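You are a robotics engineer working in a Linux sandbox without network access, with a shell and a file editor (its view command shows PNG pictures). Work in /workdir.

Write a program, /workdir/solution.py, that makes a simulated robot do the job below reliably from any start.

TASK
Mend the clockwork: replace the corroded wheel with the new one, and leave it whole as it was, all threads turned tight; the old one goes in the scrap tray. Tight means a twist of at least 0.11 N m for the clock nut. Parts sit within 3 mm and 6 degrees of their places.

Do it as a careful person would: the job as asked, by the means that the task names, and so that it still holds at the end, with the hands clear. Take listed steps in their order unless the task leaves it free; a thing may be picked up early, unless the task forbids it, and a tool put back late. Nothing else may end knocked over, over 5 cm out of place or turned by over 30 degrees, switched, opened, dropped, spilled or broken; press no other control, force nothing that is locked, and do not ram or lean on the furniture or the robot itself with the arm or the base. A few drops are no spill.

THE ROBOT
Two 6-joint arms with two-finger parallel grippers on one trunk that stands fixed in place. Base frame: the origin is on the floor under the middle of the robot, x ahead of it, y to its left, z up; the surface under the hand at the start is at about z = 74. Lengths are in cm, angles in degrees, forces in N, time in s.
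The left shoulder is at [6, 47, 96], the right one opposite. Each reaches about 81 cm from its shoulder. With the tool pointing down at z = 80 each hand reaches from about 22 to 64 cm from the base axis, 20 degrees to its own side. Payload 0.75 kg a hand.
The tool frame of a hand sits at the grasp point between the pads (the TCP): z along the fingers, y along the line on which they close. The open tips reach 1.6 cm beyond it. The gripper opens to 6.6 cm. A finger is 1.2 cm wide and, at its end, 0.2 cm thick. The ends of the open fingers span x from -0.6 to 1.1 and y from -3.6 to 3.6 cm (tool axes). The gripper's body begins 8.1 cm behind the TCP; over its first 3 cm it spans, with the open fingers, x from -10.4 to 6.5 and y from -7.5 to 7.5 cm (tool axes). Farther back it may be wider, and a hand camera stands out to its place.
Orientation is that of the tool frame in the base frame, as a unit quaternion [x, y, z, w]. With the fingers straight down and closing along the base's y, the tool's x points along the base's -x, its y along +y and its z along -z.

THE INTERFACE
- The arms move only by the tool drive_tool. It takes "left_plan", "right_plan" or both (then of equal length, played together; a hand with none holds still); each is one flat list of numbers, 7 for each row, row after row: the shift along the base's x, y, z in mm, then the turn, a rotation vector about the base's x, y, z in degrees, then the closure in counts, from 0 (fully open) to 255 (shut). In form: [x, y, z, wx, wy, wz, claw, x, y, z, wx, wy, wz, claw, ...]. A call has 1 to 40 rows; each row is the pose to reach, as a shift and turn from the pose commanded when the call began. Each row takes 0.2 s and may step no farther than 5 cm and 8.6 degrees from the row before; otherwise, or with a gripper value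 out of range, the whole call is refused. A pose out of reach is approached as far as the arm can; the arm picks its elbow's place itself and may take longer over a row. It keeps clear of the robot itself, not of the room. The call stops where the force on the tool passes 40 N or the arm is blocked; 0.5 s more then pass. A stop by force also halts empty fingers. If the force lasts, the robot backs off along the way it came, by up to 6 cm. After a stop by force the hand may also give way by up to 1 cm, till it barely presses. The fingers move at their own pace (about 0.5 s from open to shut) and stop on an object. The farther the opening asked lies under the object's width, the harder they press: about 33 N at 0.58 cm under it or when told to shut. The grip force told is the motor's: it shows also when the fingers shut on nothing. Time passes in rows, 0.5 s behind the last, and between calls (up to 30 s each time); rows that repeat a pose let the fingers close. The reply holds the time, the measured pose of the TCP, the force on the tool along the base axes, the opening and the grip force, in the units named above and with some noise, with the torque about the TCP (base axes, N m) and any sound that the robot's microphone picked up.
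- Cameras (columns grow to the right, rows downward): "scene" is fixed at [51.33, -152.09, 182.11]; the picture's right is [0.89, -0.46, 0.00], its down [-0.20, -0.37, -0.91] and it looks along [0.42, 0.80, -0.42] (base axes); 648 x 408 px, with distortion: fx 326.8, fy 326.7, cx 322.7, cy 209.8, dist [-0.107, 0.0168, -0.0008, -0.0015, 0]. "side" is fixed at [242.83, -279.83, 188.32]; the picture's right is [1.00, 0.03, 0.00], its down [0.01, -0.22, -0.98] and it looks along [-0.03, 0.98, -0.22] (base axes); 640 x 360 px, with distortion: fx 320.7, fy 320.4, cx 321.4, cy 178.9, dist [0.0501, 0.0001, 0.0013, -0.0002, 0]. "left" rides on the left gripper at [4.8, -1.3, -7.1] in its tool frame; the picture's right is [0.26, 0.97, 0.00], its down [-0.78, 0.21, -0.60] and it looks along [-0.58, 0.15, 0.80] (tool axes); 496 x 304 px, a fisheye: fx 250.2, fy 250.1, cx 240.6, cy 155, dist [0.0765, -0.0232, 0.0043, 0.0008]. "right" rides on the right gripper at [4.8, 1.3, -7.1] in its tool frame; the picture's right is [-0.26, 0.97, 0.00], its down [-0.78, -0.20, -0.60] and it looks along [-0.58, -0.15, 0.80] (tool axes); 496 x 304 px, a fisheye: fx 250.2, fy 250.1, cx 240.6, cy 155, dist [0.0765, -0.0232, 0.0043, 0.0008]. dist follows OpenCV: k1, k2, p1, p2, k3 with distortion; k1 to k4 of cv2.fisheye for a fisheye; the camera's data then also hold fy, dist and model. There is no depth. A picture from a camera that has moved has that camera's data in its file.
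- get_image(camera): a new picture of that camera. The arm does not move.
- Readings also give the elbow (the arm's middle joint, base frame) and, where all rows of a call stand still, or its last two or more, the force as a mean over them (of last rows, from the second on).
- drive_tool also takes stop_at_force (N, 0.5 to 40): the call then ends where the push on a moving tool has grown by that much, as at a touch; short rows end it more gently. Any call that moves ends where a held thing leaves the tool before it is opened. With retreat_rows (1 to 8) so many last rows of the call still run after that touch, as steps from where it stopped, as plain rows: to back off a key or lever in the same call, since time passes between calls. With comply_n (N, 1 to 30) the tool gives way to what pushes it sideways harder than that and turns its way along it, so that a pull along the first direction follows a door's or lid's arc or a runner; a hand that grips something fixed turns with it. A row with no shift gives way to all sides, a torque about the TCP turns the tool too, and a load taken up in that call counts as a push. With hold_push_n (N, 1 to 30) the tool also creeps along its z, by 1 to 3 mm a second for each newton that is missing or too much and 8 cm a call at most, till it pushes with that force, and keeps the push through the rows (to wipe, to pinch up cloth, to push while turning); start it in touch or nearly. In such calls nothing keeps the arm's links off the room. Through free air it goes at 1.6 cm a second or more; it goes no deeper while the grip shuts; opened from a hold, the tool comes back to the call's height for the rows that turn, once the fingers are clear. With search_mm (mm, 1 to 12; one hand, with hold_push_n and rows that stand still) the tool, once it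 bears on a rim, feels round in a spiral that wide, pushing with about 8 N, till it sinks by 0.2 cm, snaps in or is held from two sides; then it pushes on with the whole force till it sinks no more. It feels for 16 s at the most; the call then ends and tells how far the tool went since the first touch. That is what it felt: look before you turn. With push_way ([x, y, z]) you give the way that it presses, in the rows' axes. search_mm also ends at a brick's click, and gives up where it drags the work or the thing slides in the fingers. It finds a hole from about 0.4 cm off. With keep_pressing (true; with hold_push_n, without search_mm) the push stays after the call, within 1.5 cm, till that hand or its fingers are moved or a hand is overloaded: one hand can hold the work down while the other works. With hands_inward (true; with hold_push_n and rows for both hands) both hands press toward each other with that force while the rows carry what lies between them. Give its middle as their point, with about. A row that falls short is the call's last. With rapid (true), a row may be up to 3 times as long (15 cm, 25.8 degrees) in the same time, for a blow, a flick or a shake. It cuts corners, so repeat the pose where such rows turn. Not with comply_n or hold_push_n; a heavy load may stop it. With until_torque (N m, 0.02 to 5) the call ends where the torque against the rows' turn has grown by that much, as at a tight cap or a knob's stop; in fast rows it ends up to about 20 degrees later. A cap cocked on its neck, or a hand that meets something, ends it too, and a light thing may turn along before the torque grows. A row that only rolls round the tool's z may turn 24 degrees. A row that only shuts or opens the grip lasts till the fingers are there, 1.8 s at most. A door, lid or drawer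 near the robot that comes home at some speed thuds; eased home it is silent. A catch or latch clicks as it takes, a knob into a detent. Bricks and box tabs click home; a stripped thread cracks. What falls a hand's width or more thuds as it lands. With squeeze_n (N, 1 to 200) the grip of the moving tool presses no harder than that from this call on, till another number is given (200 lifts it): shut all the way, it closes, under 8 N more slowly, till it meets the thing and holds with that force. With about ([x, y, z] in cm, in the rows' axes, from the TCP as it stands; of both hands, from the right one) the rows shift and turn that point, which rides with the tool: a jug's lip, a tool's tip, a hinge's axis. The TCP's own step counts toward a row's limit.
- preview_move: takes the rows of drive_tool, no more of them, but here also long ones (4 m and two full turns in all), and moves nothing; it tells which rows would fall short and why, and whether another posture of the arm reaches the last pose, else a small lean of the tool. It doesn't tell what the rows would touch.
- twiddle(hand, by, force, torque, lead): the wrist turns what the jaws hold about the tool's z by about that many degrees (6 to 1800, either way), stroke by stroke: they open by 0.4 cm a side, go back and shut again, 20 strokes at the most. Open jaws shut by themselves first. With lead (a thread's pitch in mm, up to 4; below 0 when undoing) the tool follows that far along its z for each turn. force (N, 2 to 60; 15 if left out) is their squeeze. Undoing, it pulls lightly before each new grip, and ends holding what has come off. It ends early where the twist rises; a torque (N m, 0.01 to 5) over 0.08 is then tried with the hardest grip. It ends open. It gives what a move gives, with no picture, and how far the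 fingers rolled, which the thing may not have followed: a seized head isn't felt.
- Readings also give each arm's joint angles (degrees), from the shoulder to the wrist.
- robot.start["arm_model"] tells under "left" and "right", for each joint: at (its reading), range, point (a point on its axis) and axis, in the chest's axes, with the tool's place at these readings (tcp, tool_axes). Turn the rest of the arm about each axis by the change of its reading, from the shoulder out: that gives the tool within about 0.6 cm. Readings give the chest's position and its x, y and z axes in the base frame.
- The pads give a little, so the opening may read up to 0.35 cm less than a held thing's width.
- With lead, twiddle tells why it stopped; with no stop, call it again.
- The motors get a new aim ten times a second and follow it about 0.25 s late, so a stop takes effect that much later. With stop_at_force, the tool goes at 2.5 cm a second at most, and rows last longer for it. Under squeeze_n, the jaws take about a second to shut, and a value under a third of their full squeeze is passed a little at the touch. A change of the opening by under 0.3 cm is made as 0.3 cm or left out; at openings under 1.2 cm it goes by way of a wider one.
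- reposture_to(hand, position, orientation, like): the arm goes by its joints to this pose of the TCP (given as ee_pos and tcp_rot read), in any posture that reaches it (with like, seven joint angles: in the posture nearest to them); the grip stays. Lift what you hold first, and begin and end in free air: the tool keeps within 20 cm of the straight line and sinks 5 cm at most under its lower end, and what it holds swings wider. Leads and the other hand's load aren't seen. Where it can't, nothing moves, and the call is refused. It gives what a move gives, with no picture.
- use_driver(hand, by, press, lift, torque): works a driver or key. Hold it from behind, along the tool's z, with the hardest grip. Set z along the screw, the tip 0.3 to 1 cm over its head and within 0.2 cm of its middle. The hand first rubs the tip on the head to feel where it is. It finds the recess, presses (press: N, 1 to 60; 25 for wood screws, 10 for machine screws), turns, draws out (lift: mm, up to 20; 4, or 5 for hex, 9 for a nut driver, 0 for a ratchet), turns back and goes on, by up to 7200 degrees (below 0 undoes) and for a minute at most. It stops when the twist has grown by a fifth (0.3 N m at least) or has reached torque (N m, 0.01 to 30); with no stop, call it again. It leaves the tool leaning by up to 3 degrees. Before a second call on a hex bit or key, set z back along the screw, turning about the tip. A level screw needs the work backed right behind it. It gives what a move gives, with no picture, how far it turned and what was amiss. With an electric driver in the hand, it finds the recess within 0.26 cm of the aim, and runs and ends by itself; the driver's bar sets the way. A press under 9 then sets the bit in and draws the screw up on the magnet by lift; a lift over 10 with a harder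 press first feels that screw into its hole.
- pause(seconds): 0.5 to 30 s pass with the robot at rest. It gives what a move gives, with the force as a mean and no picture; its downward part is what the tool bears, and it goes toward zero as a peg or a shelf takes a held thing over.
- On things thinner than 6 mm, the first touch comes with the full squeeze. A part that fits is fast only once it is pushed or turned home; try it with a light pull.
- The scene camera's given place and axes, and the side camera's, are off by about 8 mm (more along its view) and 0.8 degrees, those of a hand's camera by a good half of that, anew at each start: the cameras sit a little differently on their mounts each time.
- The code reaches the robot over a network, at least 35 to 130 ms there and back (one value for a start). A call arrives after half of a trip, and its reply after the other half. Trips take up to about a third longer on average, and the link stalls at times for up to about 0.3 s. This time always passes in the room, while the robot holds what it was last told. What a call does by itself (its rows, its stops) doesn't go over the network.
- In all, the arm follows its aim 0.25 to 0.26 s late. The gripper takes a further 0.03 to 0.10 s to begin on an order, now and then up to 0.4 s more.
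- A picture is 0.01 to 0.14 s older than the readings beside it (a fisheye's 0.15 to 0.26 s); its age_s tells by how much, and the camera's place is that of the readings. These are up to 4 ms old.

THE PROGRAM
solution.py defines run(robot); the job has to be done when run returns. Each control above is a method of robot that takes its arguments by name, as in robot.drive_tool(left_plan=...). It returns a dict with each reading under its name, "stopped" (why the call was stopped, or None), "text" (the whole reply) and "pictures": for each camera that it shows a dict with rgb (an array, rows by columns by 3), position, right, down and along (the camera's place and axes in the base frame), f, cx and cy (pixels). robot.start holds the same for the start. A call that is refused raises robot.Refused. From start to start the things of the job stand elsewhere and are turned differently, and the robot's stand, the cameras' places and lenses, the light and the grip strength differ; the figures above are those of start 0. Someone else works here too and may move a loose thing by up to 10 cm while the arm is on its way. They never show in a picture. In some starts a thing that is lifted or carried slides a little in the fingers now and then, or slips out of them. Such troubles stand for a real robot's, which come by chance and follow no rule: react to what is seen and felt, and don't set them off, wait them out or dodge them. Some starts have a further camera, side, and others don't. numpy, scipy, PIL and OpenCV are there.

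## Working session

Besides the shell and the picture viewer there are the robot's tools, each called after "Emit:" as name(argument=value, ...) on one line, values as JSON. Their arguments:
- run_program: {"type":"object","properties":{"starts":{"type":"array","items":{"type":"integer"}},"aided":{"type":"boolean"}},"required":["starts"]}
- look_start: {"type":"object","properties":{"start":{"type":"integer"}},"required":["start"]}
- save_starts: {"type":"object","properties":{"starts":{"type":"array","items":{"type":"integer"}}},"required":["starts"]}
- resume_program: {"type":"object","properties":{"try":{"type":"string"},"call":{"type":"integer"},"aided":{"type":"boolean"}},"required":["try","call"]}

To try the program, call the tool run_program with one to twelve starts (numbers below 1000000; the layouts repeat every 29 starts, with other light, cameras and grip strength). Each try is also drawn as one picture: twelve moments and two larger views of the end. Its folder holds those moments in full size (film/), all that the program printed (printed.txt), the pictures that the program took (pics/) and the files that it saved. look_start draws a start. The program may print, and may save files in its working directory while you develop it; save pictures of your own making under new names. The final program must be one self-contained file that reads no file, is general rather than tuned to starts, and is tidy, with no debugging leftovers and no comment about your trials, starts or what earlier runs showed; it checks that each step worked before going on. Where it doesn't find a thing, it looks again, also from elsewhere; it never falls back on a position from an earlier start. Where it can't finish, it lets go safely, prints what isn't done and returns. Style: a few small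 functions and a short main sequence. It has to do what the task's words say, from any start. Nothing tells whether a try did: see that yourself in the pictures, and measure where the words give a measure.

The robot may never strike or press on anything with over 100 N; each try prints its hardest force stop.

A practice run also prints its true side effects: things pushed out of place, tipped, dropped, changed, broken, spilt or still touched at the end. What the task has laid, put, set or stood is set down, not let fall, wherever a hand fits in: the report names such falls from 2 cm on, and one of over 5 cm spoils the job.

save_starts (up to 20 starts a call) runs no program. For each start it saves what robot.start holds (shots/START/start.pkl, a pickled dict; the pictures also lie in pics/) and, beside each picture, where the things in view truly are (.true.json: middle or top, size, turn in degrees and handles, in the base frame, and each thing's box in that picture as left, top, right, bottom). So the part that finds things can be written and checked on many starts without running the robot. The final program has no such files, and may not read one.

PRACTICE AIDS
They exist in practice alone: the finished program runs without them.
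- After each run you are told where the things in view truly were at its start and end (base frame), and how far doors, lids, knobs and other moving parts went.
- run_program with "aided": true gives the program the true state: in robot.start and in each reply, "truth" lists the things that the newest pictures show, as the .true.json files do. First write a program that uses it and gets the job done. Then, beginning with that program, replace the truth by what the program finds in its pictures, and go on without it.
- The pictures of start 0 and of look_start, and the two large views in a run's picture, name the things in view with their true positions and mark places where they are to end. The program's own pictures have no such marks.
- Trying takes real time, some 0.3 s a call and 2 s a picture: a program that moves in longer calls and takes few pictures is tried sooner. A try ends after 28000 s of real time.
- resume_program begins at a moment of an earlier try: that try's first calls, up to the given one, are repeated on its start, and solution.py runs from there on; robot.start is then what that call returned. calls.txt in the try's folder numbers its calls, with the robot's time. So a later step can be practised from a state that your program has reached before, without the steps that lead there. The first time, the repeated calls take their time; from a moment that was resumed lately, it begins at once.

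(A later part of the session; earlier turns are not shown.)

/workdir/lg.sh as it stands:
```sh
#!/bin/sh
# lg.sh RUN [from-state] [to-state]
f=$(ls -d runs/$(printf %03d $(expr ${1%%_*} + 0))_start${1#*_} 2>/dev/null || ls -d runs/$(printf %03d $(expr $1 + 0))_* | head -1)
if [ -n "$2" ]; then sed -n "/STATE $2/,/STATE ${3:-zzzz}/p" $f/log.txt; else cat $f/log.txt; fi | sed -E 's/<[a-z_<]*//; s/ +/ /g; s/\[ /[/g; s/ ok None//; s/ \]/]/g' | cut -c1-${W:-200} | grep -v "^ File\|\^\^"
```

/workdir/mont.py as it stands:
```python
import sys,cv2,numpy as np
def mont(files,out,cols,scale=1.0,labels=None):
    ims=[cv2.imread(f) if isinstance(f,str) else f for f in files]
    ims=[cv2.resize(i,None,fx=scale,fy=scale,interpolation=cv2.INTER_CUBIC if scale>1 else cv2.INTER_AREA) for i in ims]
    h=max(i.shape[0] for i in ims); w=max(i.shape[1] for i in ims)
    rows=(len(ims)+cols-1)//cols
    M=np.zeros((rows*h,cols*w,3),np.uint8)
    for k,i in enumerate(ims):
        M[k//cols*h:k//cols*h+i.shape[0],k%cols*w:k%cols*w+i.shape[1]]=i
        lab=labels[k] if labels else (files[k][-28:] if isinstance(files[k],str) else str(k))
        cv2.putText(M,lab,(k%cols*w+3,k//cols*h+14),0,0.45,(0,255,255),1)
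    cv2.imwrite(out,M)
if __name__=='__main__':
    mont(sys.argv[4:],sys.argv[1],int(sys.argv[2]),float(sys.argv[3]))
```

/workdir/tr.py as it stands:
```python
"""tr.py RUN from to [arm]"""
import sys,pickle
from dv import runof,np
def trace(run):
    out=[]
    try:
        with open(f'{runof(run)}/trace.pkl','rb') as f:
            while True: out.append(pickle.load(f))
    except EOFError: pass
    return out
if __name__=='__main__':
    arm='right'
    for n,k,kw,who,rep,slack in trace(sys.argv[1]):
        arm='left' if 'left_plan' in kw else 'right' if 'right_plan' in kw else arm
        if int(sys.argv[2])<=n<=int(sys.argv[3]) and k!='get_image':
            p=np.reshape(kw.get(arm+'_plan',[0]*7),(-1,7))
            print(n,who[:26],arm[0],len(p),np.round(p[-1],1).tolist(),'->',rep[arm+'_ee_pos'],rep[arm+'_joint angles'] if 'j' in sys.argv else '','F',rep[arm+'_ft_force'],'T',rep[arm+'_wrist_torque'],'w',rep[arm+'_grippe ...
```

```bash
cd /workdir; echo == 2; W=260 ./lg.sh 48_2 off_hour_wheel | grep -v "servo" | head -70
```

```text
== 2
=== STATE off_hour_wheel t=493.4 calls 378
 [35] fit see_clock share 0.86 at [45.63 7.98 73.99] yaw -52.6 tilt 0.0 moved [-0.04 -0.03 -0.01 0.03 -0. 0.1]
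 slide lift_off 4 calls left -0.06 err [-0.02 -0.09 0.06 -0.41 -0.49 0.07] z/F 0.00/-0 -0.20/1 -0.54/2 -0.74/1
 grip grab 1.44 32.7 N at [46.16 11.92 82.92] F [-6.6, 4.8, 0.4]
 slide lift_off 17 calls left 0.05 err [0.11 -0.09 0.05 -1.1 -1.36 0.16] z/F 0.00/-0 0.13/-2 0.25/-0 0.31/-3 0.49/-2 0.65/-2 0.77/-2 0.80/-3 0.89/-4 1.00/-4 1.19/-4 1.45/-4 1.70/-3 1.84/-3 2.13/-4 2.43/-4 2.50/-4
 slide put 15 calls left 0.49 err [0.03 -0.03 -0.49 1.12 1.06 -0.17] z/F 0.00/-3 0.00/-1 -0.60/-2 0.49/0 -1.16/-2 -0.08/0 -0.39/-3 -0.55/-2 -0.56/-1 -0.67/-1 -1.15/-0 -0.08/0 -1.20/0 -1.21/5 -1.22/9
 truth corroded wheel [33.1, -5.0, 74.9] yaw -13 tilt 0 z [74.0, 75.7]
 [36] search sight score 1.00 at [33. -4.75 74.] yaw 60
 [36] fit settle share 0.80 at [32.97 -4.78 74.13] yaw 60.0 tilt 0.0 moved [-0.03 -0.03 0.13 0. -0.01 0.04]
 slide pick 5 calls left 0.02 err [-0.07 -0.06 -0.02 -0.34 0.19 -0.19] z/F 0.00/2 -0.23/2 -0.23/1 -0.50/1 -0.68/1
 grip grab 1.44 32.8 N at [33.27 -4.5 76.33] F [-0.9, -0.1, 1.4]
 truth corroded wheel [33.0, -4.8, 78.9] yaw -14 tilt 1 z [78.0, 79.8]
 [37] search see_load score 1.00 at [32.85 -4.61 78.14] yaw 60
 [37] fit settle share 0.76 at [32.84 -4.66 78.23] yaw 60.0 tilt 2.1 moved [0.01 -0.02 0.09 -1.6 0.94 0.08]
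 >> drive_tool heard: thud | stopped in row 7 (right hand): the held thing left the tool; the commanded pose is now the measured one
 truth corroded wheel [40.8, -17.5, 74.9] yaw 186 tilt 180 z [74.0, 75.7]
 [38] fit see_clock share 0.86 at [45.73 8.08 74.03] yaw -52.2 tilt 0.0 moved [0.1 0.11 0.03 -0. -0.01 0.33]
 [39] search find_lost score 0.08 at [46.56 12.55 80.83] yaw 83
 [40] search sight score 0.32 at [42.29 34.92 74.] yaw 0
 [41] search sight score 0.48 at [36.5 35.27 74.] yaw 0
 [42] search sight score 0.50 at [28.9 28.5 74.] yaw 0
 [43] search sight score 0.36 at [55.86 -39.81 74.] yaw 0
 [44] search sight score 0.76 at [41.75 -17.06 74.] yaw 0
 [44] fit settle share 0.56 at [41.54 -17.22 74.01] yaw 0.0 tilt 0.0 moved [-0.21 -0.16 0.01 -0.01 -0.01 0.]
 [45] search sight score 0.77 at [40.82 -17.06 74.] yaw 0
 [45] fit settle share 0.51 at [41.27 -16.52 74.02] yaw 0.0 tilt 0.0 moved [0.45 0.54 0.02 0.02 -0.01 0.]
Traceback (most recent call last):
job.Lost: the corroded wheel slipped out of the fingers

During handling of the above exception, another exception occurred:

Traceback (most recent call last):
job.Trouble: the corroded wheel was not found
```

```bash
cd /workdir && echo == 17; W=300 ./lg.sh 48_17 on_hour_wheel | grep -v "search settle" | head -60
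```

```text
== 17
=== STATE on_hour_wheel t=756.5 calls 621
 truth hour wheel [46.5, 9.6, 83.3] yaw -29 tilt 0 z [81.5, 85.1]
 [59] search sight score 1.00 at [50.26 36.92 73.86] yaw 59
 [59] fit settle share 1.00 at [50.27 36.91 73.83] yaw 58.9 tilt 0.1 moved [0.01 -0.01 -0.03 -0.03 0. -0.23]
 [59] fit settle share 0.99 at [50.28 36.91 73.84] yaw 59.2 tilt 0.1 moved [0.01 -0. 0.01 0.02 0.01 0.29]
 servo pick 2 calls err [-0.11 -0.14 -0.02 0.05 0.15 -1.26]
 slide pick 7 calls left 0.83 err [0. 0.02 -0.83 -0.13 0.04 -0.04] z/F 0.00/0 -0.22/1 -0.47/2 -0.51/1 -0.53/-2 -0.86/-2 -0.91/7
 grip grab 2.94 33.1 N at [47.94 30.89 75.32] F [-3.1, 0.4, -0.7]
 truth dial ring [50.9, 37.2, 77.9] yaw 57 tilt 0 z [77.3, 78.4]
 [60] fit settle share 0.89 at [50.19 37.04 77.24] yaw 58.9 tilt 0.7 moved [0.03 0.02 -0.01 -0.48 -0.07 -0.18]
 [60] fit settle share 0.88 at [50.2 37.02 77.24] yaw 58.2 tilt 0.5 moved [0.04 -0.04 -0.04 0.31 -0.09 0.31]
 >> drive_tool stopped in row 1 (left hand): the held thing left the tool; the commanded pose is now the measured one
 truth dial ring [48.3, 9.2, 83.8] yaw -28 tilt 7 z [82.1, 85.5]
 [61] fit see_clock share 0.51 at [46.11 9.82 73.87] yaw -25.8 tilt 0.0 moved [-0.17 -0.19 -0.13 0.01 0. -0.72]
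 [62] search find_lost score 0.05 at [45.61 9.32 82.67] yaw -26
 [63] search sight score 0.39 at [70.37 38.87 74.] yaw 0
 [64] search sight score 0.41 at [43.21 25.69 74.] yaw 0
 [65] search sight score 0.41 at [33.96 18.96 74.] yaw 0
 [66] search sight score 0.45 at [72.01 -30.96 74.] yaw 0
 [67] search sight score 0.54 at [46.32 -16.62 74.] yaw 0
 [68] search sight score 0.59 at [53.05 -34.76 74.] yaw 0
Traceback (most recent call last):
job.Lost: the dial ring slipped out of the fingers

During handling of the above exception, another exception occurred:

Traceback (most recent call last):
job.Trouble: the dial ring was not found
```

```bash
cd /workdir && python3 tr.py 48_2 404 462 j | cut -c1-230; python3 tr.py 48_17 636 650 j | cut -c1-230
```

```text
404 drive<slide<lift_off l 1 [-0.0, 0.0, 2.5, -0.0, 0.0, -0.0, 255.0] -> [46.17, 11.74, 85.46] [40.9, 43.8, 0.0, 61.9, 1.0, 75.7, -58.4] F [-0.5, -0.2, -3.8] T [-0.07, -0.02, 0.0] w 1.44 32.6 
405 drive<slide<lift_off l 1 [-0.0, 0.0, 2.5, -0.0, 0.0, -0.0, 255.0] -> [46.17, 11.72, 85.76] [40.9, 43.6, 0.0, 61.6, 1.0, 76.2, -58.4] F [-0.3, -0.7, -3.7] T [-0.06, -0.08, 0.02] w 1.44 33.1 
406 drive<slide<lift_off l 1 [-0.0, 0.0, 1.2, -0.0, 0.0, -0.0, 255.0] -> [46.17, 11.73, 85.83] [40.9, 43.6, 0.0, 61.5, 1.0, 76.3, -58.4] F [0.1, -0.9, -4.3] T [-0.06, -0.04, 0.0] w 1.44 33.4 
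407 drive<move<travel l 5 [0.4, -0.5, 109.2, -1.1, -1.2, -0.3, 255.0] -> [46.69, 11.3, 97.02] [40.9, 40.4, 0.0, 45.7, 1.0, 93.2, -58.4] F [-1.0, 1.2, -2.8] T [-0.02, -0.02, -0.02] w 1.44 33.5 
408 drive<move<travel l 9 [-140.1, -170.1, -32.7, -4.6, 1.9, 37.4, 255.0] -> [32.72, -5.44, 94.93] [63.0, 53.1, 0.0, 26.2, 0.0, 95.5, 0.9] F [-4.0, 8.0, -2.5] T [-0.04, -0.03, -0.05] w 1.44 33.3 
409 drive<move<travel l 7 [7.4, 5.5, -148.9, 3.6, 3.7, 0.4, 255.0] -> [33.3, -4.72, 80.02] [61.6, 60.4, 0.0, 40.6, 1.7, 79.1, 0.2] F [-4.0, 8.2, 0.3] T [-0.02, -0.07, 0.08] w 1.44 33.2 
410 drive<move<put l 3 [-5.0, -13.3, -20.0, -1.1, -1.0, -1.2, 255.0] -> [33.11, -5.83, 78.07] [62.3, 63.4, 0.0, 38.3, 1.5, 76.8, 0.0] F [-2.8, 5.8, 0.0] T [0.05, 0.06, 0.09] w 1.44 33.8 
411 drive<nudge<slide l 1 [6.5, 5.4, 6.7, -0.0, 0.1, 1.7, 255.0] -> [33.19, -5.43, 77.56] [62.2, 63.4, 0.0, 39.2, 1.3, 76.6, 0.4] F [3.1, -5.6, -2.8] T [-0.04, 0.01, -0.06] w 1.44 32.4 
412 drive<nudge<slide l 1 [-6.5, -3.0, -5.4, 0.0, -0.0, -0.0, 255.0] -> [33.19, -5.58, 77.56] [62.2, 63.5, 0.0, 39.2, 1.2, 76.2, 1.3] F [3.1, -4.9, -0.9] T [0.03, 0.05, -0.06] w 1.44 33.2 
413 drive<nudge<slide l 1 [-0.3, 0.6, -1.9, 0.0, -0.1, -1.4, 255.0] -> [33.07, -5.4, 76.96] [62.3, 63.5, 0.0, 40.3, 1.2, 75.3, 0.4] F [3.9, -8.6, -2.1] T [0.04, 0.06, 0.05] w 1.44 33.3 
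414 drive<nudge<slide l 1 [2.2, -3.5, 0.5, 0.0, -0.0, -0.0, 255.0] -> [33.31, -5.85, 78.05] [62.3, 63.4, 0.0, 38.2, 1.2, 76.6, 0.4] F [-4.8, 8.3, 0.2] T [-0.04, -0.02, 0.06] w 1.44 33.5 
415 drive<nudge<slide l 1 [-2.8, 5.7, -6.5, -0.0, 0.1, 0.8, 255.0] -> [32.98, -5.26, 76.4] [62.3, 63.6, 0.0, 41.1, 1.3, 74.5, 0.4] F [5.9, -6.9, -1.6] T [0.06, 0.06, -0.01] w 1.44 32.9 
416 drive<nudge<slide l 1 [3.2, -5.3, 1.2, 0.0, -0.0, -0.0, 255.0] -> [33.27, -5.87, 77.48] [62.3, 64.3, 0.0, 37.7, 1.3, 76.5, 0.3] F [-3.6, 8.4, 0.4] T [-0.04, -0.06, -0.02] w 1.44 33.0 
417 drive<nudge<slide l 1 [0.7, 2.3, 9.2, -0.0, 0.1, 0.9, 255.0] -> [33.14, -5.58, 77.17] [62.3, 64.4, 0.0, 38.1, 1.3, 76.9, 1.2] F [4.9, -8.9, -2.6] T [0.07, 0.03, -0.07] w 1.44 33.2 
418 drive<nudge<slide l 1 [0.6, 0.3, -2.5, 0.0, -0.1, -1.2, 255.0] -> [33.09, -5.44, 77.01] [62.3, 64.2, 0.0, 38.7, 1.3, 76.6, 0.6] F [0.8, -2.0, -2.5] T [-0.02, -0.03, 0.04] w 1.44 33.0 
419 drive<nudge<slide l 1 [-0.9, -0.0, -6.6, 0.0, -0.0, -0.2, 255.0] -> [33.18, -5.65, 77.0] [62.3, 64.2, 0.0, 38.7, 1.3, 76.0, 0.5] F [1.0, -2.6, -1.3] T [0.05, -0.01, 0.04] w 1.44 33.2 
420 drive<nudge<slide l 1 [3.5, 2.5, 0.1, 0.0, -0.0, -0.0, 255.0] -> [33.25, -5.59, 76.89] [62.2, 64.2, 0.0, 38.9, 1.3, 75.8, 0.1] F [3.8, -5.6, -1.4] T [0.08, 0.02, 0.03] w 1.44 32.5 
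421 drive<nudge<slide l 1 [-0.4, 0.5, -1.0, -0.0, 0.1, 0.9, 255.0] -> [33.18, -5.42, 76.41] [62.2, 64.3, 0.0, 39.8, 1.3, 75.1, 0.5] F [3.6, -8.6, -0.4] T [0.05, 0.14, -0.1] w 1.44 33.1 
422 drive<nudge<slide l 1 [-4.4, -6.5, 1.3, 0.0, -0.0, -0.0, 255.0] -> [33.38, -5.87, 77.48] [62.2, 64.2, 0.0, 37.7, 1.3, 76.4, 1.2] F [-4.0, 8.5, 0.1] T [-0.04, 0.0, -0.08] w 1.44 33.2 
423 drive<nudge<slide l 1 [-3.4, 5.9, -6.5, 0.0, -0.1, -1.4, 255.0] -> [33.1, -5.43, 76.36] [62.2, 63.6, 0.0, 41.3, 1.4, 73.8, 0.2] F [4.4, -9.6, 0.3] T [0.17, -0.05, 0.07] w 1.44 33.0 
424 drive<nudge<slide l 1 [-0.2, 0.5, -7.0, -0.0, 0.1, 1.0, 255.0] -> [33.11, -5.46, 76.35] [62.3, 63.2, 0.0, 41.9, 1.1, 73.1, 0.8] F [4.2, -6.3, 5.4] T [0.22, 0.03, -0.1] w 1.44 33.0 
425 drive<nudge<slide l 1 [0.5, 0.9, -6.3, 0.0, -0.0, -0.8, 255.0] -> [33.12, -5.48, 76.34] [62.3, 62.8, 0.0, 42.9, 1.1, 72.1, 0.7] F [2.6, -3.1, 9.0] T [0.16, 0.08, 0.05] w 1.44 33.0 
426 drive<nudge<ease l 1 [-0.2, 0.1, 1.0, 0.0, -0.0, -0.0, 255.0] -> [33.1, -5.47, 76.35] [62.3, 62.7, 0.0, 43.2, 1.1, 71.8, 0.7] F [2.8, -3.7, 8.8] T [0.18, 0.08, 0.04] w 1.44 33.2 
427 drive<grip<let_go l 3 [0.0, 0.0, 0.0, 0.0, 0.0, 0.0, 139.0] -> [32.97, -5.5, 76.13] [62.3, 62.8, 0.0, 43.4, 1.4, 71.6, 0.5] F [-1.2, 2.1, 1.3] T [-0.02, -0.06, 0.02] w 3.04 0.1 
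428 drive<move<let_go l 3 [1.0, -2.1, 33.9, -0.5, -0.2, -0.1, 139.0] -> [32.71, -5.05, 77.52] [62.3, 61.4, 0.0, 43.3, 1.5, 74.5, 0.4] F [1.6, -1.6, -1.7] T [-0.04, -0.03, 0.03] w 3.04 0.1 
429 drive<move<travel l 8 [-2.0, 3.6, 178.0, -3.6, -1.8, -0.4, 139.0] -> [32.95, -5.53, 97.1] [62.4, 57.5, 0.0, 13.4, 1.4, 102.8, 0.4] F [-0.5, 2.1, 0.1] T [-0.06, -0.05, 0.03] w 3.04 0.0 
430 drive<move<travel l 21 [-48.2, 406.0, 40.7, 3.5, 5.8, 61.9, 139.0] -> [28.08, 34.68, 101.85] [28.7, -20.1, 0.0, 118.5, 0.6, 80.7, 28.2] F [2.8, -2.7, 1.2] T [0.01, -0.04, 0.09] w 3.04 0.0 
431 drive<move<travel l 3 [1.3, -1.4, 6.0, -0.8, -0.4, -1.7, 139.0] -> [27.94, 34.82, 101.91] [28.2, -20.3, 0.0, 118.6, 1.0, 81.1, 26.0] F [-0.1, -1.4, -1.5] T [0.01, -0.08, 0.02] w 3.04 0.0 
432 drive<move<travel r 3 [0.0, 0.0, 0.0, 0.0, 0.0, 0.0, 0.0] -> [27.67, -35.13, 102.41] [28.8, -21.3, 0.0, 118.4, -0.1, 82.1, 29.0] F [2.0, 1.0, 0.2] T [0.0, 0.02, 0.04] w 6.58 0.1 
433 drive<move<travel r 15 [56.2, 304.0, -77.6, -1.4, 1.2, 60.4, 0.0] -> [33.3, -5.1, 94.23] [56.8, 31.7, 0.0, 66.3, 0.2, 83.6, -2.5] F [-3.6, -4.8, -1.0] T [0.02, -0.06, 0.0] w 6.58 0.2 
434 drive<move<travel r 6 [-3.3, -2.8, -141.1, 0.6, -0.9, 0.4, 0.0] -> [33.11, -5.3, 80.55] [57.0, 39.4, 0.0, 80.4, -0.2, 60.0, -2.6] F [0.8, -0.8, 1.6] T [0.0, 0.05, -0.03] w 6.58 0.2 
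436 drive<grip<pick r 3 [0.0, 0.0, 0.0, 0.0, 0.0, 0.0, 135.0] -> [33.12, -5.31, 80.55] [57.0, 39.4, 0.0, 80.4, -0.3, 60.0, -2.6] F [0.6, -0.4, 1.0] T [-0.01, 0.05, -0.09] w 3.08 0.1 
437 drive<move<servo r 3 [2.4, 10.3, -26.1, 0.7, -0.0, -0.9, 135.0] -> [33.01, -4.78, 77.57] [57.3, 43.1, 0.0, 79.8, 0.1, 56.9, -2.1] F [-1.6, -4.0, 2.0] T [-0.07, -0.04, 0.05] w 3.08 0.1 
438 drive<nudge<slide r 1 [6.2, -1.9, -2.5, -0.0, -0.0, 0.2, 135.0] -> [33.2, -4.71, 77.32] [57.2, 43.6, 0.0, 79.3, 0.2, 56.8, -2.2] F [-3.5, -3.6, 1.8] T [-0.06, 0.0, -0.02] w 3.08 0.1 
439 drive<nudge<slide r 1 [-4.8, 3.3, -2.5, -0.0, -0.0, 0.8, 135.0] -> [33.14, -4.59, 77.09] [57.4, 44.1, 0.0, 79.0, 0.0, 56.8, -2.4] F [-3.6, -3.6, 1.7] T [-0.04, 0.04, -0.06] w 3.08 0.1 
440 drive<nudge<slide r 1 [3.1, -6.6, -1.9, 0.0, 0.0, -1.4, 135.0] -> [33.32, -4.66, 77.09] [57.1, 44.1, 0.0, 79.0, 0.0, 56.6, -2.4] F [0.8, 0.9, 0.7] T [-0.06, 0.0, 0.08] w 3.08 0.0 
441 drive<nudge<slide r 1 [-4.3, 5.4, -3.2, 0.0, 0.0, -0.0, 135.0] -> [33.18, -4.58, 76.82] [57.3, 44.3, 0.0, 79.2, 0.1, 56.2, -1.8] F [-1.1, -2.5, 1.4] T [-0.06, -0.03, 0.06] w 3.08 0.1 
442 drive<nudge<slide r 1 [4.5, -3.9, -2.0, -0.0, -0.0, 0.6, 135.0] -> [33.25, -4.61, 76.64] [57.2, 44.5, 0.0, 79.2, 0.2, 56.0, -2.6] F [-0.4, -1.6, 1.4] T [-0.08, 0.02, -0.02] w 3.08 0.1 
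443 drive<grip<grab r 3 [0.0, 0.0, 0.0, 0.0, 0.0, 0.0, 255.0] -> [33.34, -4.63, 76.61] [57.1, 44.5, 0.0, 79.2, 0.2, 55.8, -2.8] F [-0.9, -0.1, 1.4] T [-0.09, 0.05, -0.03] w 1.44 32.8 
444 drive<move<pick r 4 [-1.0, 9.5, 57.5, 1.1, -1.1, -0.1, 255.0] -> [33.18, -4.43, 80.64] [57.4, 40.7, 0.0, 77.6, 0.0, 61.7, -2.2] F [0.4, -0.1, -2.9] T [0.07, 0.0, 0.04] w 1.44 32.9 
446 drive<move<travel r 7 [-1.8, -2.9, 146.5, -0.0, -0.0, -0.0, 255.0] -> [33.37, -4.03, 95.22] [57.5, 32.3, 0.0, 63.4, 0.0, 84.3, -2.1] F [0.1, -0.3, -2.6] T [0.08, 0.01, 0.0] w 1.44 33.2 
447 drive<move<travel r 7 [80.6, -144.4, -4.6, -0.4, 0.6, -27.0, 255.0] -> [41.44, -18.15, 95.76] [39.3, 20.7, 0.0, 81.2, -0.3, 77.6, 6.6] F [-0.2, 0.2, -0.6] T [-0.03, -0.07, -0.01] w 0.0 25.9 stopped in row 7 (right hand):
448 drive<nudge<ease r 1 [-0.4, -0.2, 1.2, 0.0, 0.0, -0.0, 255.0] -> [41.41, -18.16, 95.76] [39.3, 20.7, 0.0, 81.2, -0.3, 77.7, 6.7] F [0.3, -0.3, -1.2] T [0.02, -0.04, -0.06] w 0.0 25.6 
449 drive<grip<let_go r 3 [0.0, 0.0, 0.0, 0.0, 0.0, 0.0, 139.0] -> [41.49, -18.1, 95.75] [39.3, 20.7, 0.0, 81.2, -0.3, 77.4, 6.6] F [2.0, 3.4, 0.9] T [-0.03, 0.03, -0.02] w 3.0 0.2 
450 drive<move<let_go r 3 [1.4, 1.1, 33.7, 0.3, -0.4, -0.0, 139.0] -> [41.47, -18.13, 98.32] [39.3, 20.6, 0.0, 76.5, -0.3, 83.4, 6.7] F [-0.9, -0.1, -2.9] T [0.05, -0.04, 0.01] w 3.0 0.1 
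451 drive<move<travel r 3 [0.0, 0.0, 0.0, 0.0, 0.0, 0.0, 139.0] -> [41.48, -18.11, 98.36] [39.3, 20.6, 0.0, 76.4, -0.3, 83.4, 6.7] F [0.0, -0.4, -2.0] T [0.03, -0.04, -0.02] w 3.0 0.0 
452 drive<move<travel r 14 [41.8, 297.4, -45.3, 36.2, -25.4, 49.0, 139.0] -> [45.97, 11.32, 94.0] [49.8, 58.3, 0.0, 28.2, 25.1, 57.2, -40.5] F [-4.9, -6.0, -0.5] T [-0.04, 0.04, -0.03] w 3.0 0.0 
453 drive<move<travel r 3 [2.3, -1.7, -26.9, -1.9, 1.0, -1.2, 139.0] -> [46.21, 11.27, 91.39] [49.8, 61.1, 0.0, 26.9, 24.2, 57.3, -39.9] F [-6.0, -7.0, -0.9] T [0.09, -0.02, 0.01] w 3.0 0.1 
456 drive<move<travel r 4 [4.6, -5.2, 53.5, 2.9, -1.9, -0.5, 139.0] -> [46.49, 11.09, 95.03] [49.5, 59.2, 0.0, 24.4, 23.8, 59.5, -38.5] F [-1.5, -1.9, -1.0] T [0.05, -0.03, 0.03] w 3.0 0.1 
457 drive<move<travel r 22 [-191.8, -463.3, 59.6, -28.8, 38.2, -78.9, 139.0] -> [27.41, -35.11, 103.95] [30.3, -22.2, 0.0, 116.2, -1.5, 85.0, 30.2] F [2.3, 1.3, 0.8] T [0.05, -0.06, 0.08] w 3.0 0.0 
458 drive<move<travel r 3 [6.1, 1.4, -25.6, 0.4, 3.0, -0.2, 139.0] -> [27.84, -35.1, 101.66] [28.5, -19.7, 0.0, 118.5, 0.0, 82.0, 28.9] F [0.1, 0.8, 0.5] T [-0.05, 0.04, -0.07] w 3.0 0.0 
459 drive<move<travel l 3 [0.0, 0.0, 0.0, 0.0, 0.0, 0.0, 139.0] -> [27.99, 34.81, 101.92] [28.2, -20.3, 0.0, 118.6, 1.0, 81.0, 26.0] F [0.8, 0.2, 1.2] T [-0.03, 0.1, 0.04] w 3.04 0.0 
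460 drive<move<travel l 8 [176.9, -18.8, -2.8, 0.3, 0.4, 0.4, 139.0] -> [45.35, 32.76, 101.23] [19.4, 12.0, 0.0, 83.6, 1.0, 84.7, 17.8] F [-4.4, 1.1, -1.3] T [-0.02, -0.02, 0.02] w 3.04 0.1 
461 drive<move<travel l 3 [-8.5, -2.4, 17.1, -0.7, -1.9, -0.7, 139.0] -> [45.09, 32.79, 102.48] [19.4, 10.3, 0.0, 83.5, 1.1, 85.0, 17.3] F [4.4, -1.7, -0.1] T [0.05, -0.07, 0.04] w 3.04 0.1 
636 drive<nudge<ease l 1 [0.9, -0.1, 4.2, 0.0, -0.0, -0.0, 76.0] -> [48.32, 30.48, 75.72] [20.2, 37.6, 0.0, 95.5, 3.5, 45.5, 1.8] F [-3.4, -0.2, 1.2] T [-0.01, -0.04, 0.05] w 4.68 0.1 
637 drive<grip<grab l 3 [0.0, 0.0, 0.0, 0.0, 0.0, 0.0, 255.0] -> [48.33, 30.48, 75.72] [20.2, 37.6, 0.0, 95.5, 3.5, 45.5, 1.7] F [-3.1, 0.4, -0.7] T [0.0, 0.09, 0.04] w 2.94 33.1 
638 drive<move<pick l 4 [3.4, -0.6, 51.0, -0.7, -1.3, -0.1, 255.0] -> [48.15, 30.59, 79.18] [20.0, 33.3, 0.0, 95.3, 3.7, 50.7, 1.4] F [-0.5, -0.3, -5.3] T [-0.18, 0.05, -0.02] w 2.94 33.2 
640 drive<move<travel l 7 [-4.9, -1.0, 162.2, -0.7, 0.2, -1.5, 255.0] -> [48.56, 30.25, 95.68] [19.9, 20.4, 0.0, 82.0, 3.7, 76.6, 1.8] F [-1.0, -0.8, -5.6] T [-0.15, -0.02, 0.01] w 2.94 32.8 
641 drive<move<travel l 15 [-88.8, -195.3, -16.1, 0.5, -3.5, -84.9, 255.0] -> [39.81, 11.23, 94.93] [44.6, 28.3, 0.0, 70.9, 5.1, 80.5, -58.4] F [-5.1, 4.9, -4.2] T [0.01, 0.12, 0.04] w 2.94 32.9 
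642 drive<move<travel l 4 [-0.1, 1.3, -44.6, 1.3, -2.0, 2.0, 255.0] -> [40.14, 11.16, 91.08] [45.2, 29.5, 0.0, 76.2, 3.0, 72.5, -56.1] F [0.9, 0.3, 1.4] T [0.02, 0.02, -0.08] w 1.33 0.0 
643 drive<nudge<ease l 1 [2.1, -2.3, 4.7, 0.0, -0.0, -0.0, 255.0] -> [40.16, 11.15, 91.07] [45.2, 29.5, 0.0, 76.2, 3.0, 72.4, -56.1] F [-0.5, 0.3, 0.9] T [-0.02, 0.03, -0.02] w 0.0 25.6 stopped in row 1 (left hand): 
644 drive<grip<let_go l 3 [0.0, 0.0, 0.0, 0.0, 0.0, 0.0, 80.0] -> [40.08, 11.24, 91.06] [45.2, 29.5, 0.0, 76.2, 3.0, 72.7, -56.1] F [-1.9, 2.6, 0.1] T [-0.02, -0.03, -0.02] w 4.5 0.0 
645 drive<move<let_go l 3 [0.2, -0.5, 43.8, -1.2, -1.1, -0.2, 80.0] -> [40.02, 11.29, 94.36] [45.2, 27.4, 0.0, 73.5, 3.0, 77.0, -56.1] F [-1.1, 0.5, -0.8] T [-0.03, -0.08, 0.01] w 4.5 0.0 
646 drive<move<travel l 3 [-3.3, -0.2, -51.3, 1.4, 2.3, -1.7, 80.0] -> [39.97, 11.01, 90.96] [45.2, 29.8, 0.0, 76.1, 3.7, 72.6, -58.2] F [0.7, -0.6, 1.4] T [0.06, 0.01, 0.01] w 4.5 0.1 
649 drive<move<travel l 4 [2.0, -2.6, 62.3, -1.6, -1.4, -0.5, 80.0] -> [39.88, 11.01, 95.48] [45.2, 27.7, 0.0, 70.7, 3.9, 80.2, -58.3] F [-0.6, 0.4, -2.6] T [-0.04, -0.04, 0.03] w 4.5 0.0 
650 drive<move<travel l 19 [51.6, 219.0, 63.3, 0.6, 7.0, 109.0, 80.0] -> [45.12, 32.28, 102.46] [19.8, 11.8, 0.0, 81.5, 1.8, 87.0, 25.3] F [0.3, 0.0, -1.8] T [-0.04, -0.05, -0.01] w 4.5 0.0 
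```

View /workdir/runs/048_start2/film.png

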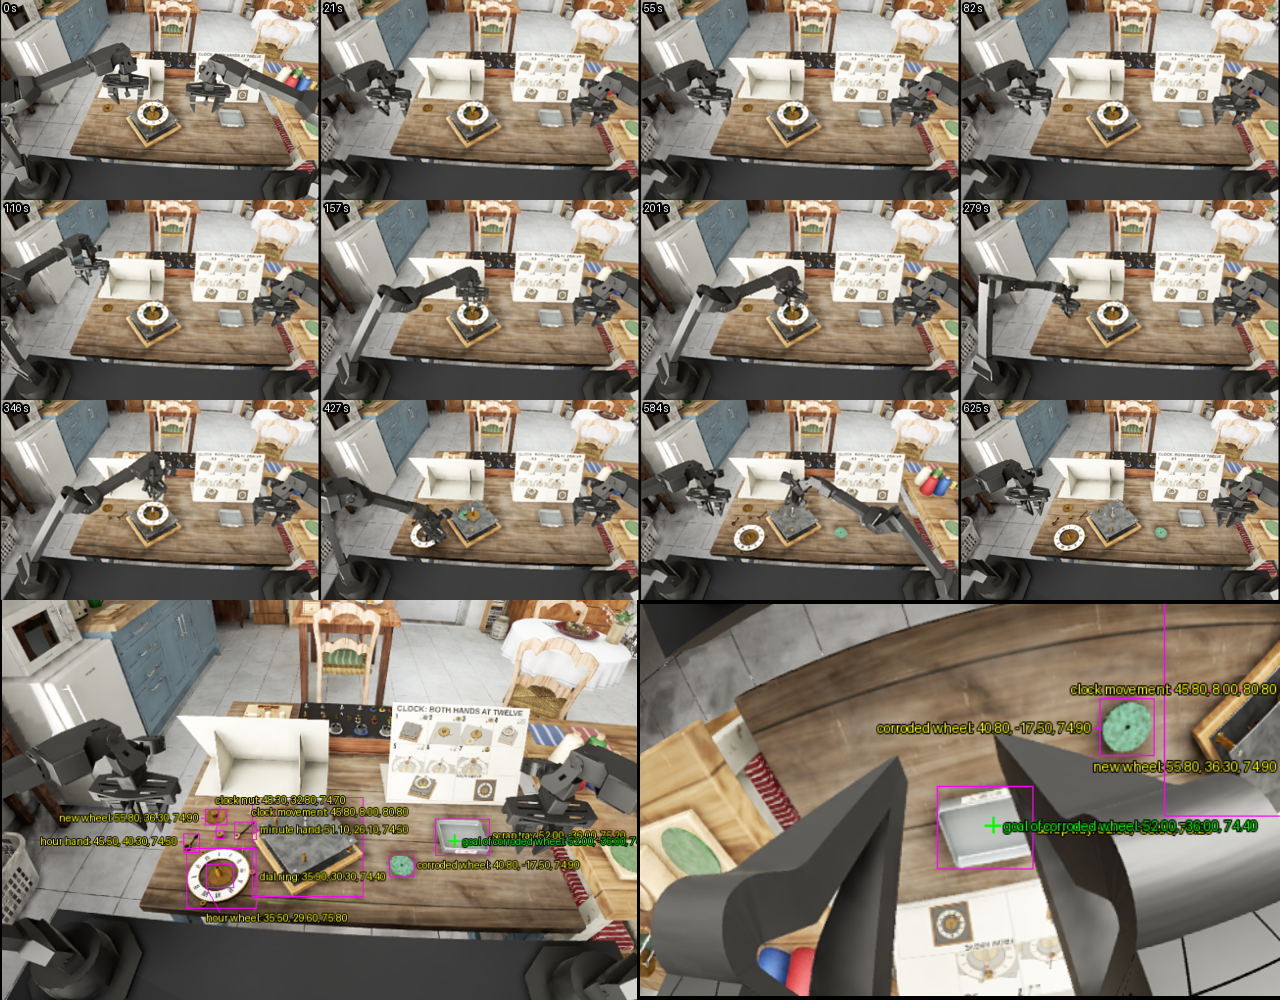

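```bash
cd /workdir && W=220 ./lg.sh 48_1 on_minute_hand | grep -v "search settle" | head -12; grep "truth clock nut" runs/048_start1/log.txt; W=200 ./lg.sh 48_15 on_clock_nut | grep -v "search\|servo\|grip stroke" | head -60; python3 dv.py 48_17 2 1.3 3 4 61 64 p; cp v/m1.png v/m2.png;  python3 dv.py 48_2 2 1.3 35 38 41 44 p
```

```text
=== STATE on_minute_hand t=824.3 calls 695
 truth clock nut [28.5, -42.3, 74.7] yaw 183 tilt 0 z [74.0, 75.5]
 [67] search sight score 0.16 at [33.93 -42.08 73.94] yaw 15
 truth minute hand [44.3, -4.0, 85.8] yaw -5 tilt 2 z [85.1, 86.4]
Traceback (most recent call last):
=== STATE on_clock_nut t=884.7 calls 758
 roll -163 -> q6 -164.2 at [39.22 -0.41 90.8] F [-1.4, 2.3, -0.1] T [-0.06, 0.01, -0.06] 3.55
 roll 329 -> q6 165.0 at [39.26 -0.19 88.73] F [5.5, -10.0, -0.3] T [0.13, 0.04, 0.05] 1.99
 roll -330 -> q6 -164.6 at [39.73 0.26 89.89] F [-5.3, 7.9, -1.8] T [-0.02, -0.06, -0.03] 3.41
 roll 330 -> q6 165.1 at [39.27 -0.19 88.51] F [1.6, -3.9, -0.5] T [0.24, 0.01, 0.09] 1.99
 roll -330 -> q6 -164.8 at [39.56 0.22 88.51] F [-2.3, 4.0, 0.1] T [0.05, 0.01, -0.08] 3.41
 roll 330 -> q6 164.8 at [39.29 -0.2 88.45] F [4.3, -5.7, 1.8] T [0.1, 0.1, 0.06] 1.99
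 roll -330 -> q6 -164.7 at [39.12 -0.2 89.3] F [-3.4, 5.6, -0.1] T [0.02, 0.03, -0.04] 3.41
 roll 329 -> q6 164.9 at [39.2 -0.19 88.55] F [2.6, -4.1, -0.8] T [0.11, 0.08, 0.07] 1.99
 roll -330 -> q6 -164.9 at [39.44 0.04 89.63] F [-4.7, 9.3, -0.4] T [0.0, -0.04, -0.07] 3.48
 roll 331 -> q6 165.0 at [39.19 -0.17 88.19] F [2.8, -4.5, 0.8] T [0.0, 0.15, 0.06] 1.99
 roll -330 -> q6 -165.0 at [39.12 0. 88.6] F [-4.3, 6.7, -1.2] T [-0.02, -0.02, -0.05] 3.48
 roll 330 -> q6 165.1 at [39.3 -0.23 88.35] F [4.3, -6.8, 4.8] T [0.22, 0.12, 0.06] 1.99
 roll -330 -> q6 -164.5 at [39.4 -0.16 88.65] F [-5.3, 5.9, -0.9] T [-0.01, 0.02, -0.05] 3.5
 >> drive_tool stopped in row 13 (left hand): the torque grew by the amount asked; the commanded pose is now the measured one
 roll 330 -> q6 66.5 at [39.3 0.08 88.45] F [3.5, -4.1, 5.5] T [0.0, 0.01, -0.14] 1.99
 roll -114 -> q6 -47.7 at [39.52 0.23 88.72] F [-2.6, 4.0, -0.1] T [0.04, 0.03, -0.05] 3.41
 >> drive_tool stopped in row 4 (left hand): the torque grew by the amount asked; the commanded pose is now the measured one
 roll 96 -> q6 -30.7 at [39.48 -0.27 88.14] F [-0.2, 1.6, 3.5] T [-0.21, 0.03, -0.18] 2.02
=== STATE tight t=999.5 calls 819
 truth minute hand [42.1, -0.2, 85.8] yaw -13 tilt 0 z [85.3, 86.3]
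 truth clock nut [38.9, 0.6, 87.1] yaw 191 tilt 0 z [86.3, 87.8]
 [75] fit see_clock share 0.91 at [39.3 -0.31 74.16] yaw -6.1 tilt 0.0 moved [0.07 -0.13 0.16 0.01 0.02 -0.05]
 [75] fit hand_angle share 1.00 at [39.3 -0.31 85.46] yaw -13.5 tilt 0.1 moved [-0. 0. -0. 0.03 0.12 0.6]
 >> drive_tool left hand out of reach, approached as far as the arm can: row 1 (row 1: the arm is stretched; short by 3.0 cm and 2.0 degrees)
 >> drive_tool left hand out of reach, approached as far as the arm can: row 1 (row 1: the arm is stretched; short by 2.6 cm and 6.0 degrees)
 >> drive_tool left hand out of reach, approached as far as the arm can: row 1 (row 1: the arm is stretched; short by 2.6 cm and 6.0 degrees)
 >> drive_tool left hand out of reach, approached as far as the arm can: row 1 (row 1: the arm is stretched; short by 2.7 cm and 6.0 degrees)
 >> drive_tool left hand out of reach, approached as far as the arm can: row 1 (row 1: the arm is stretched; short by 2.3 cm and 4.0 degrees)
Traceback (most recent call last):
Refused: row 1 steps farther than a row can; nothing moved
```

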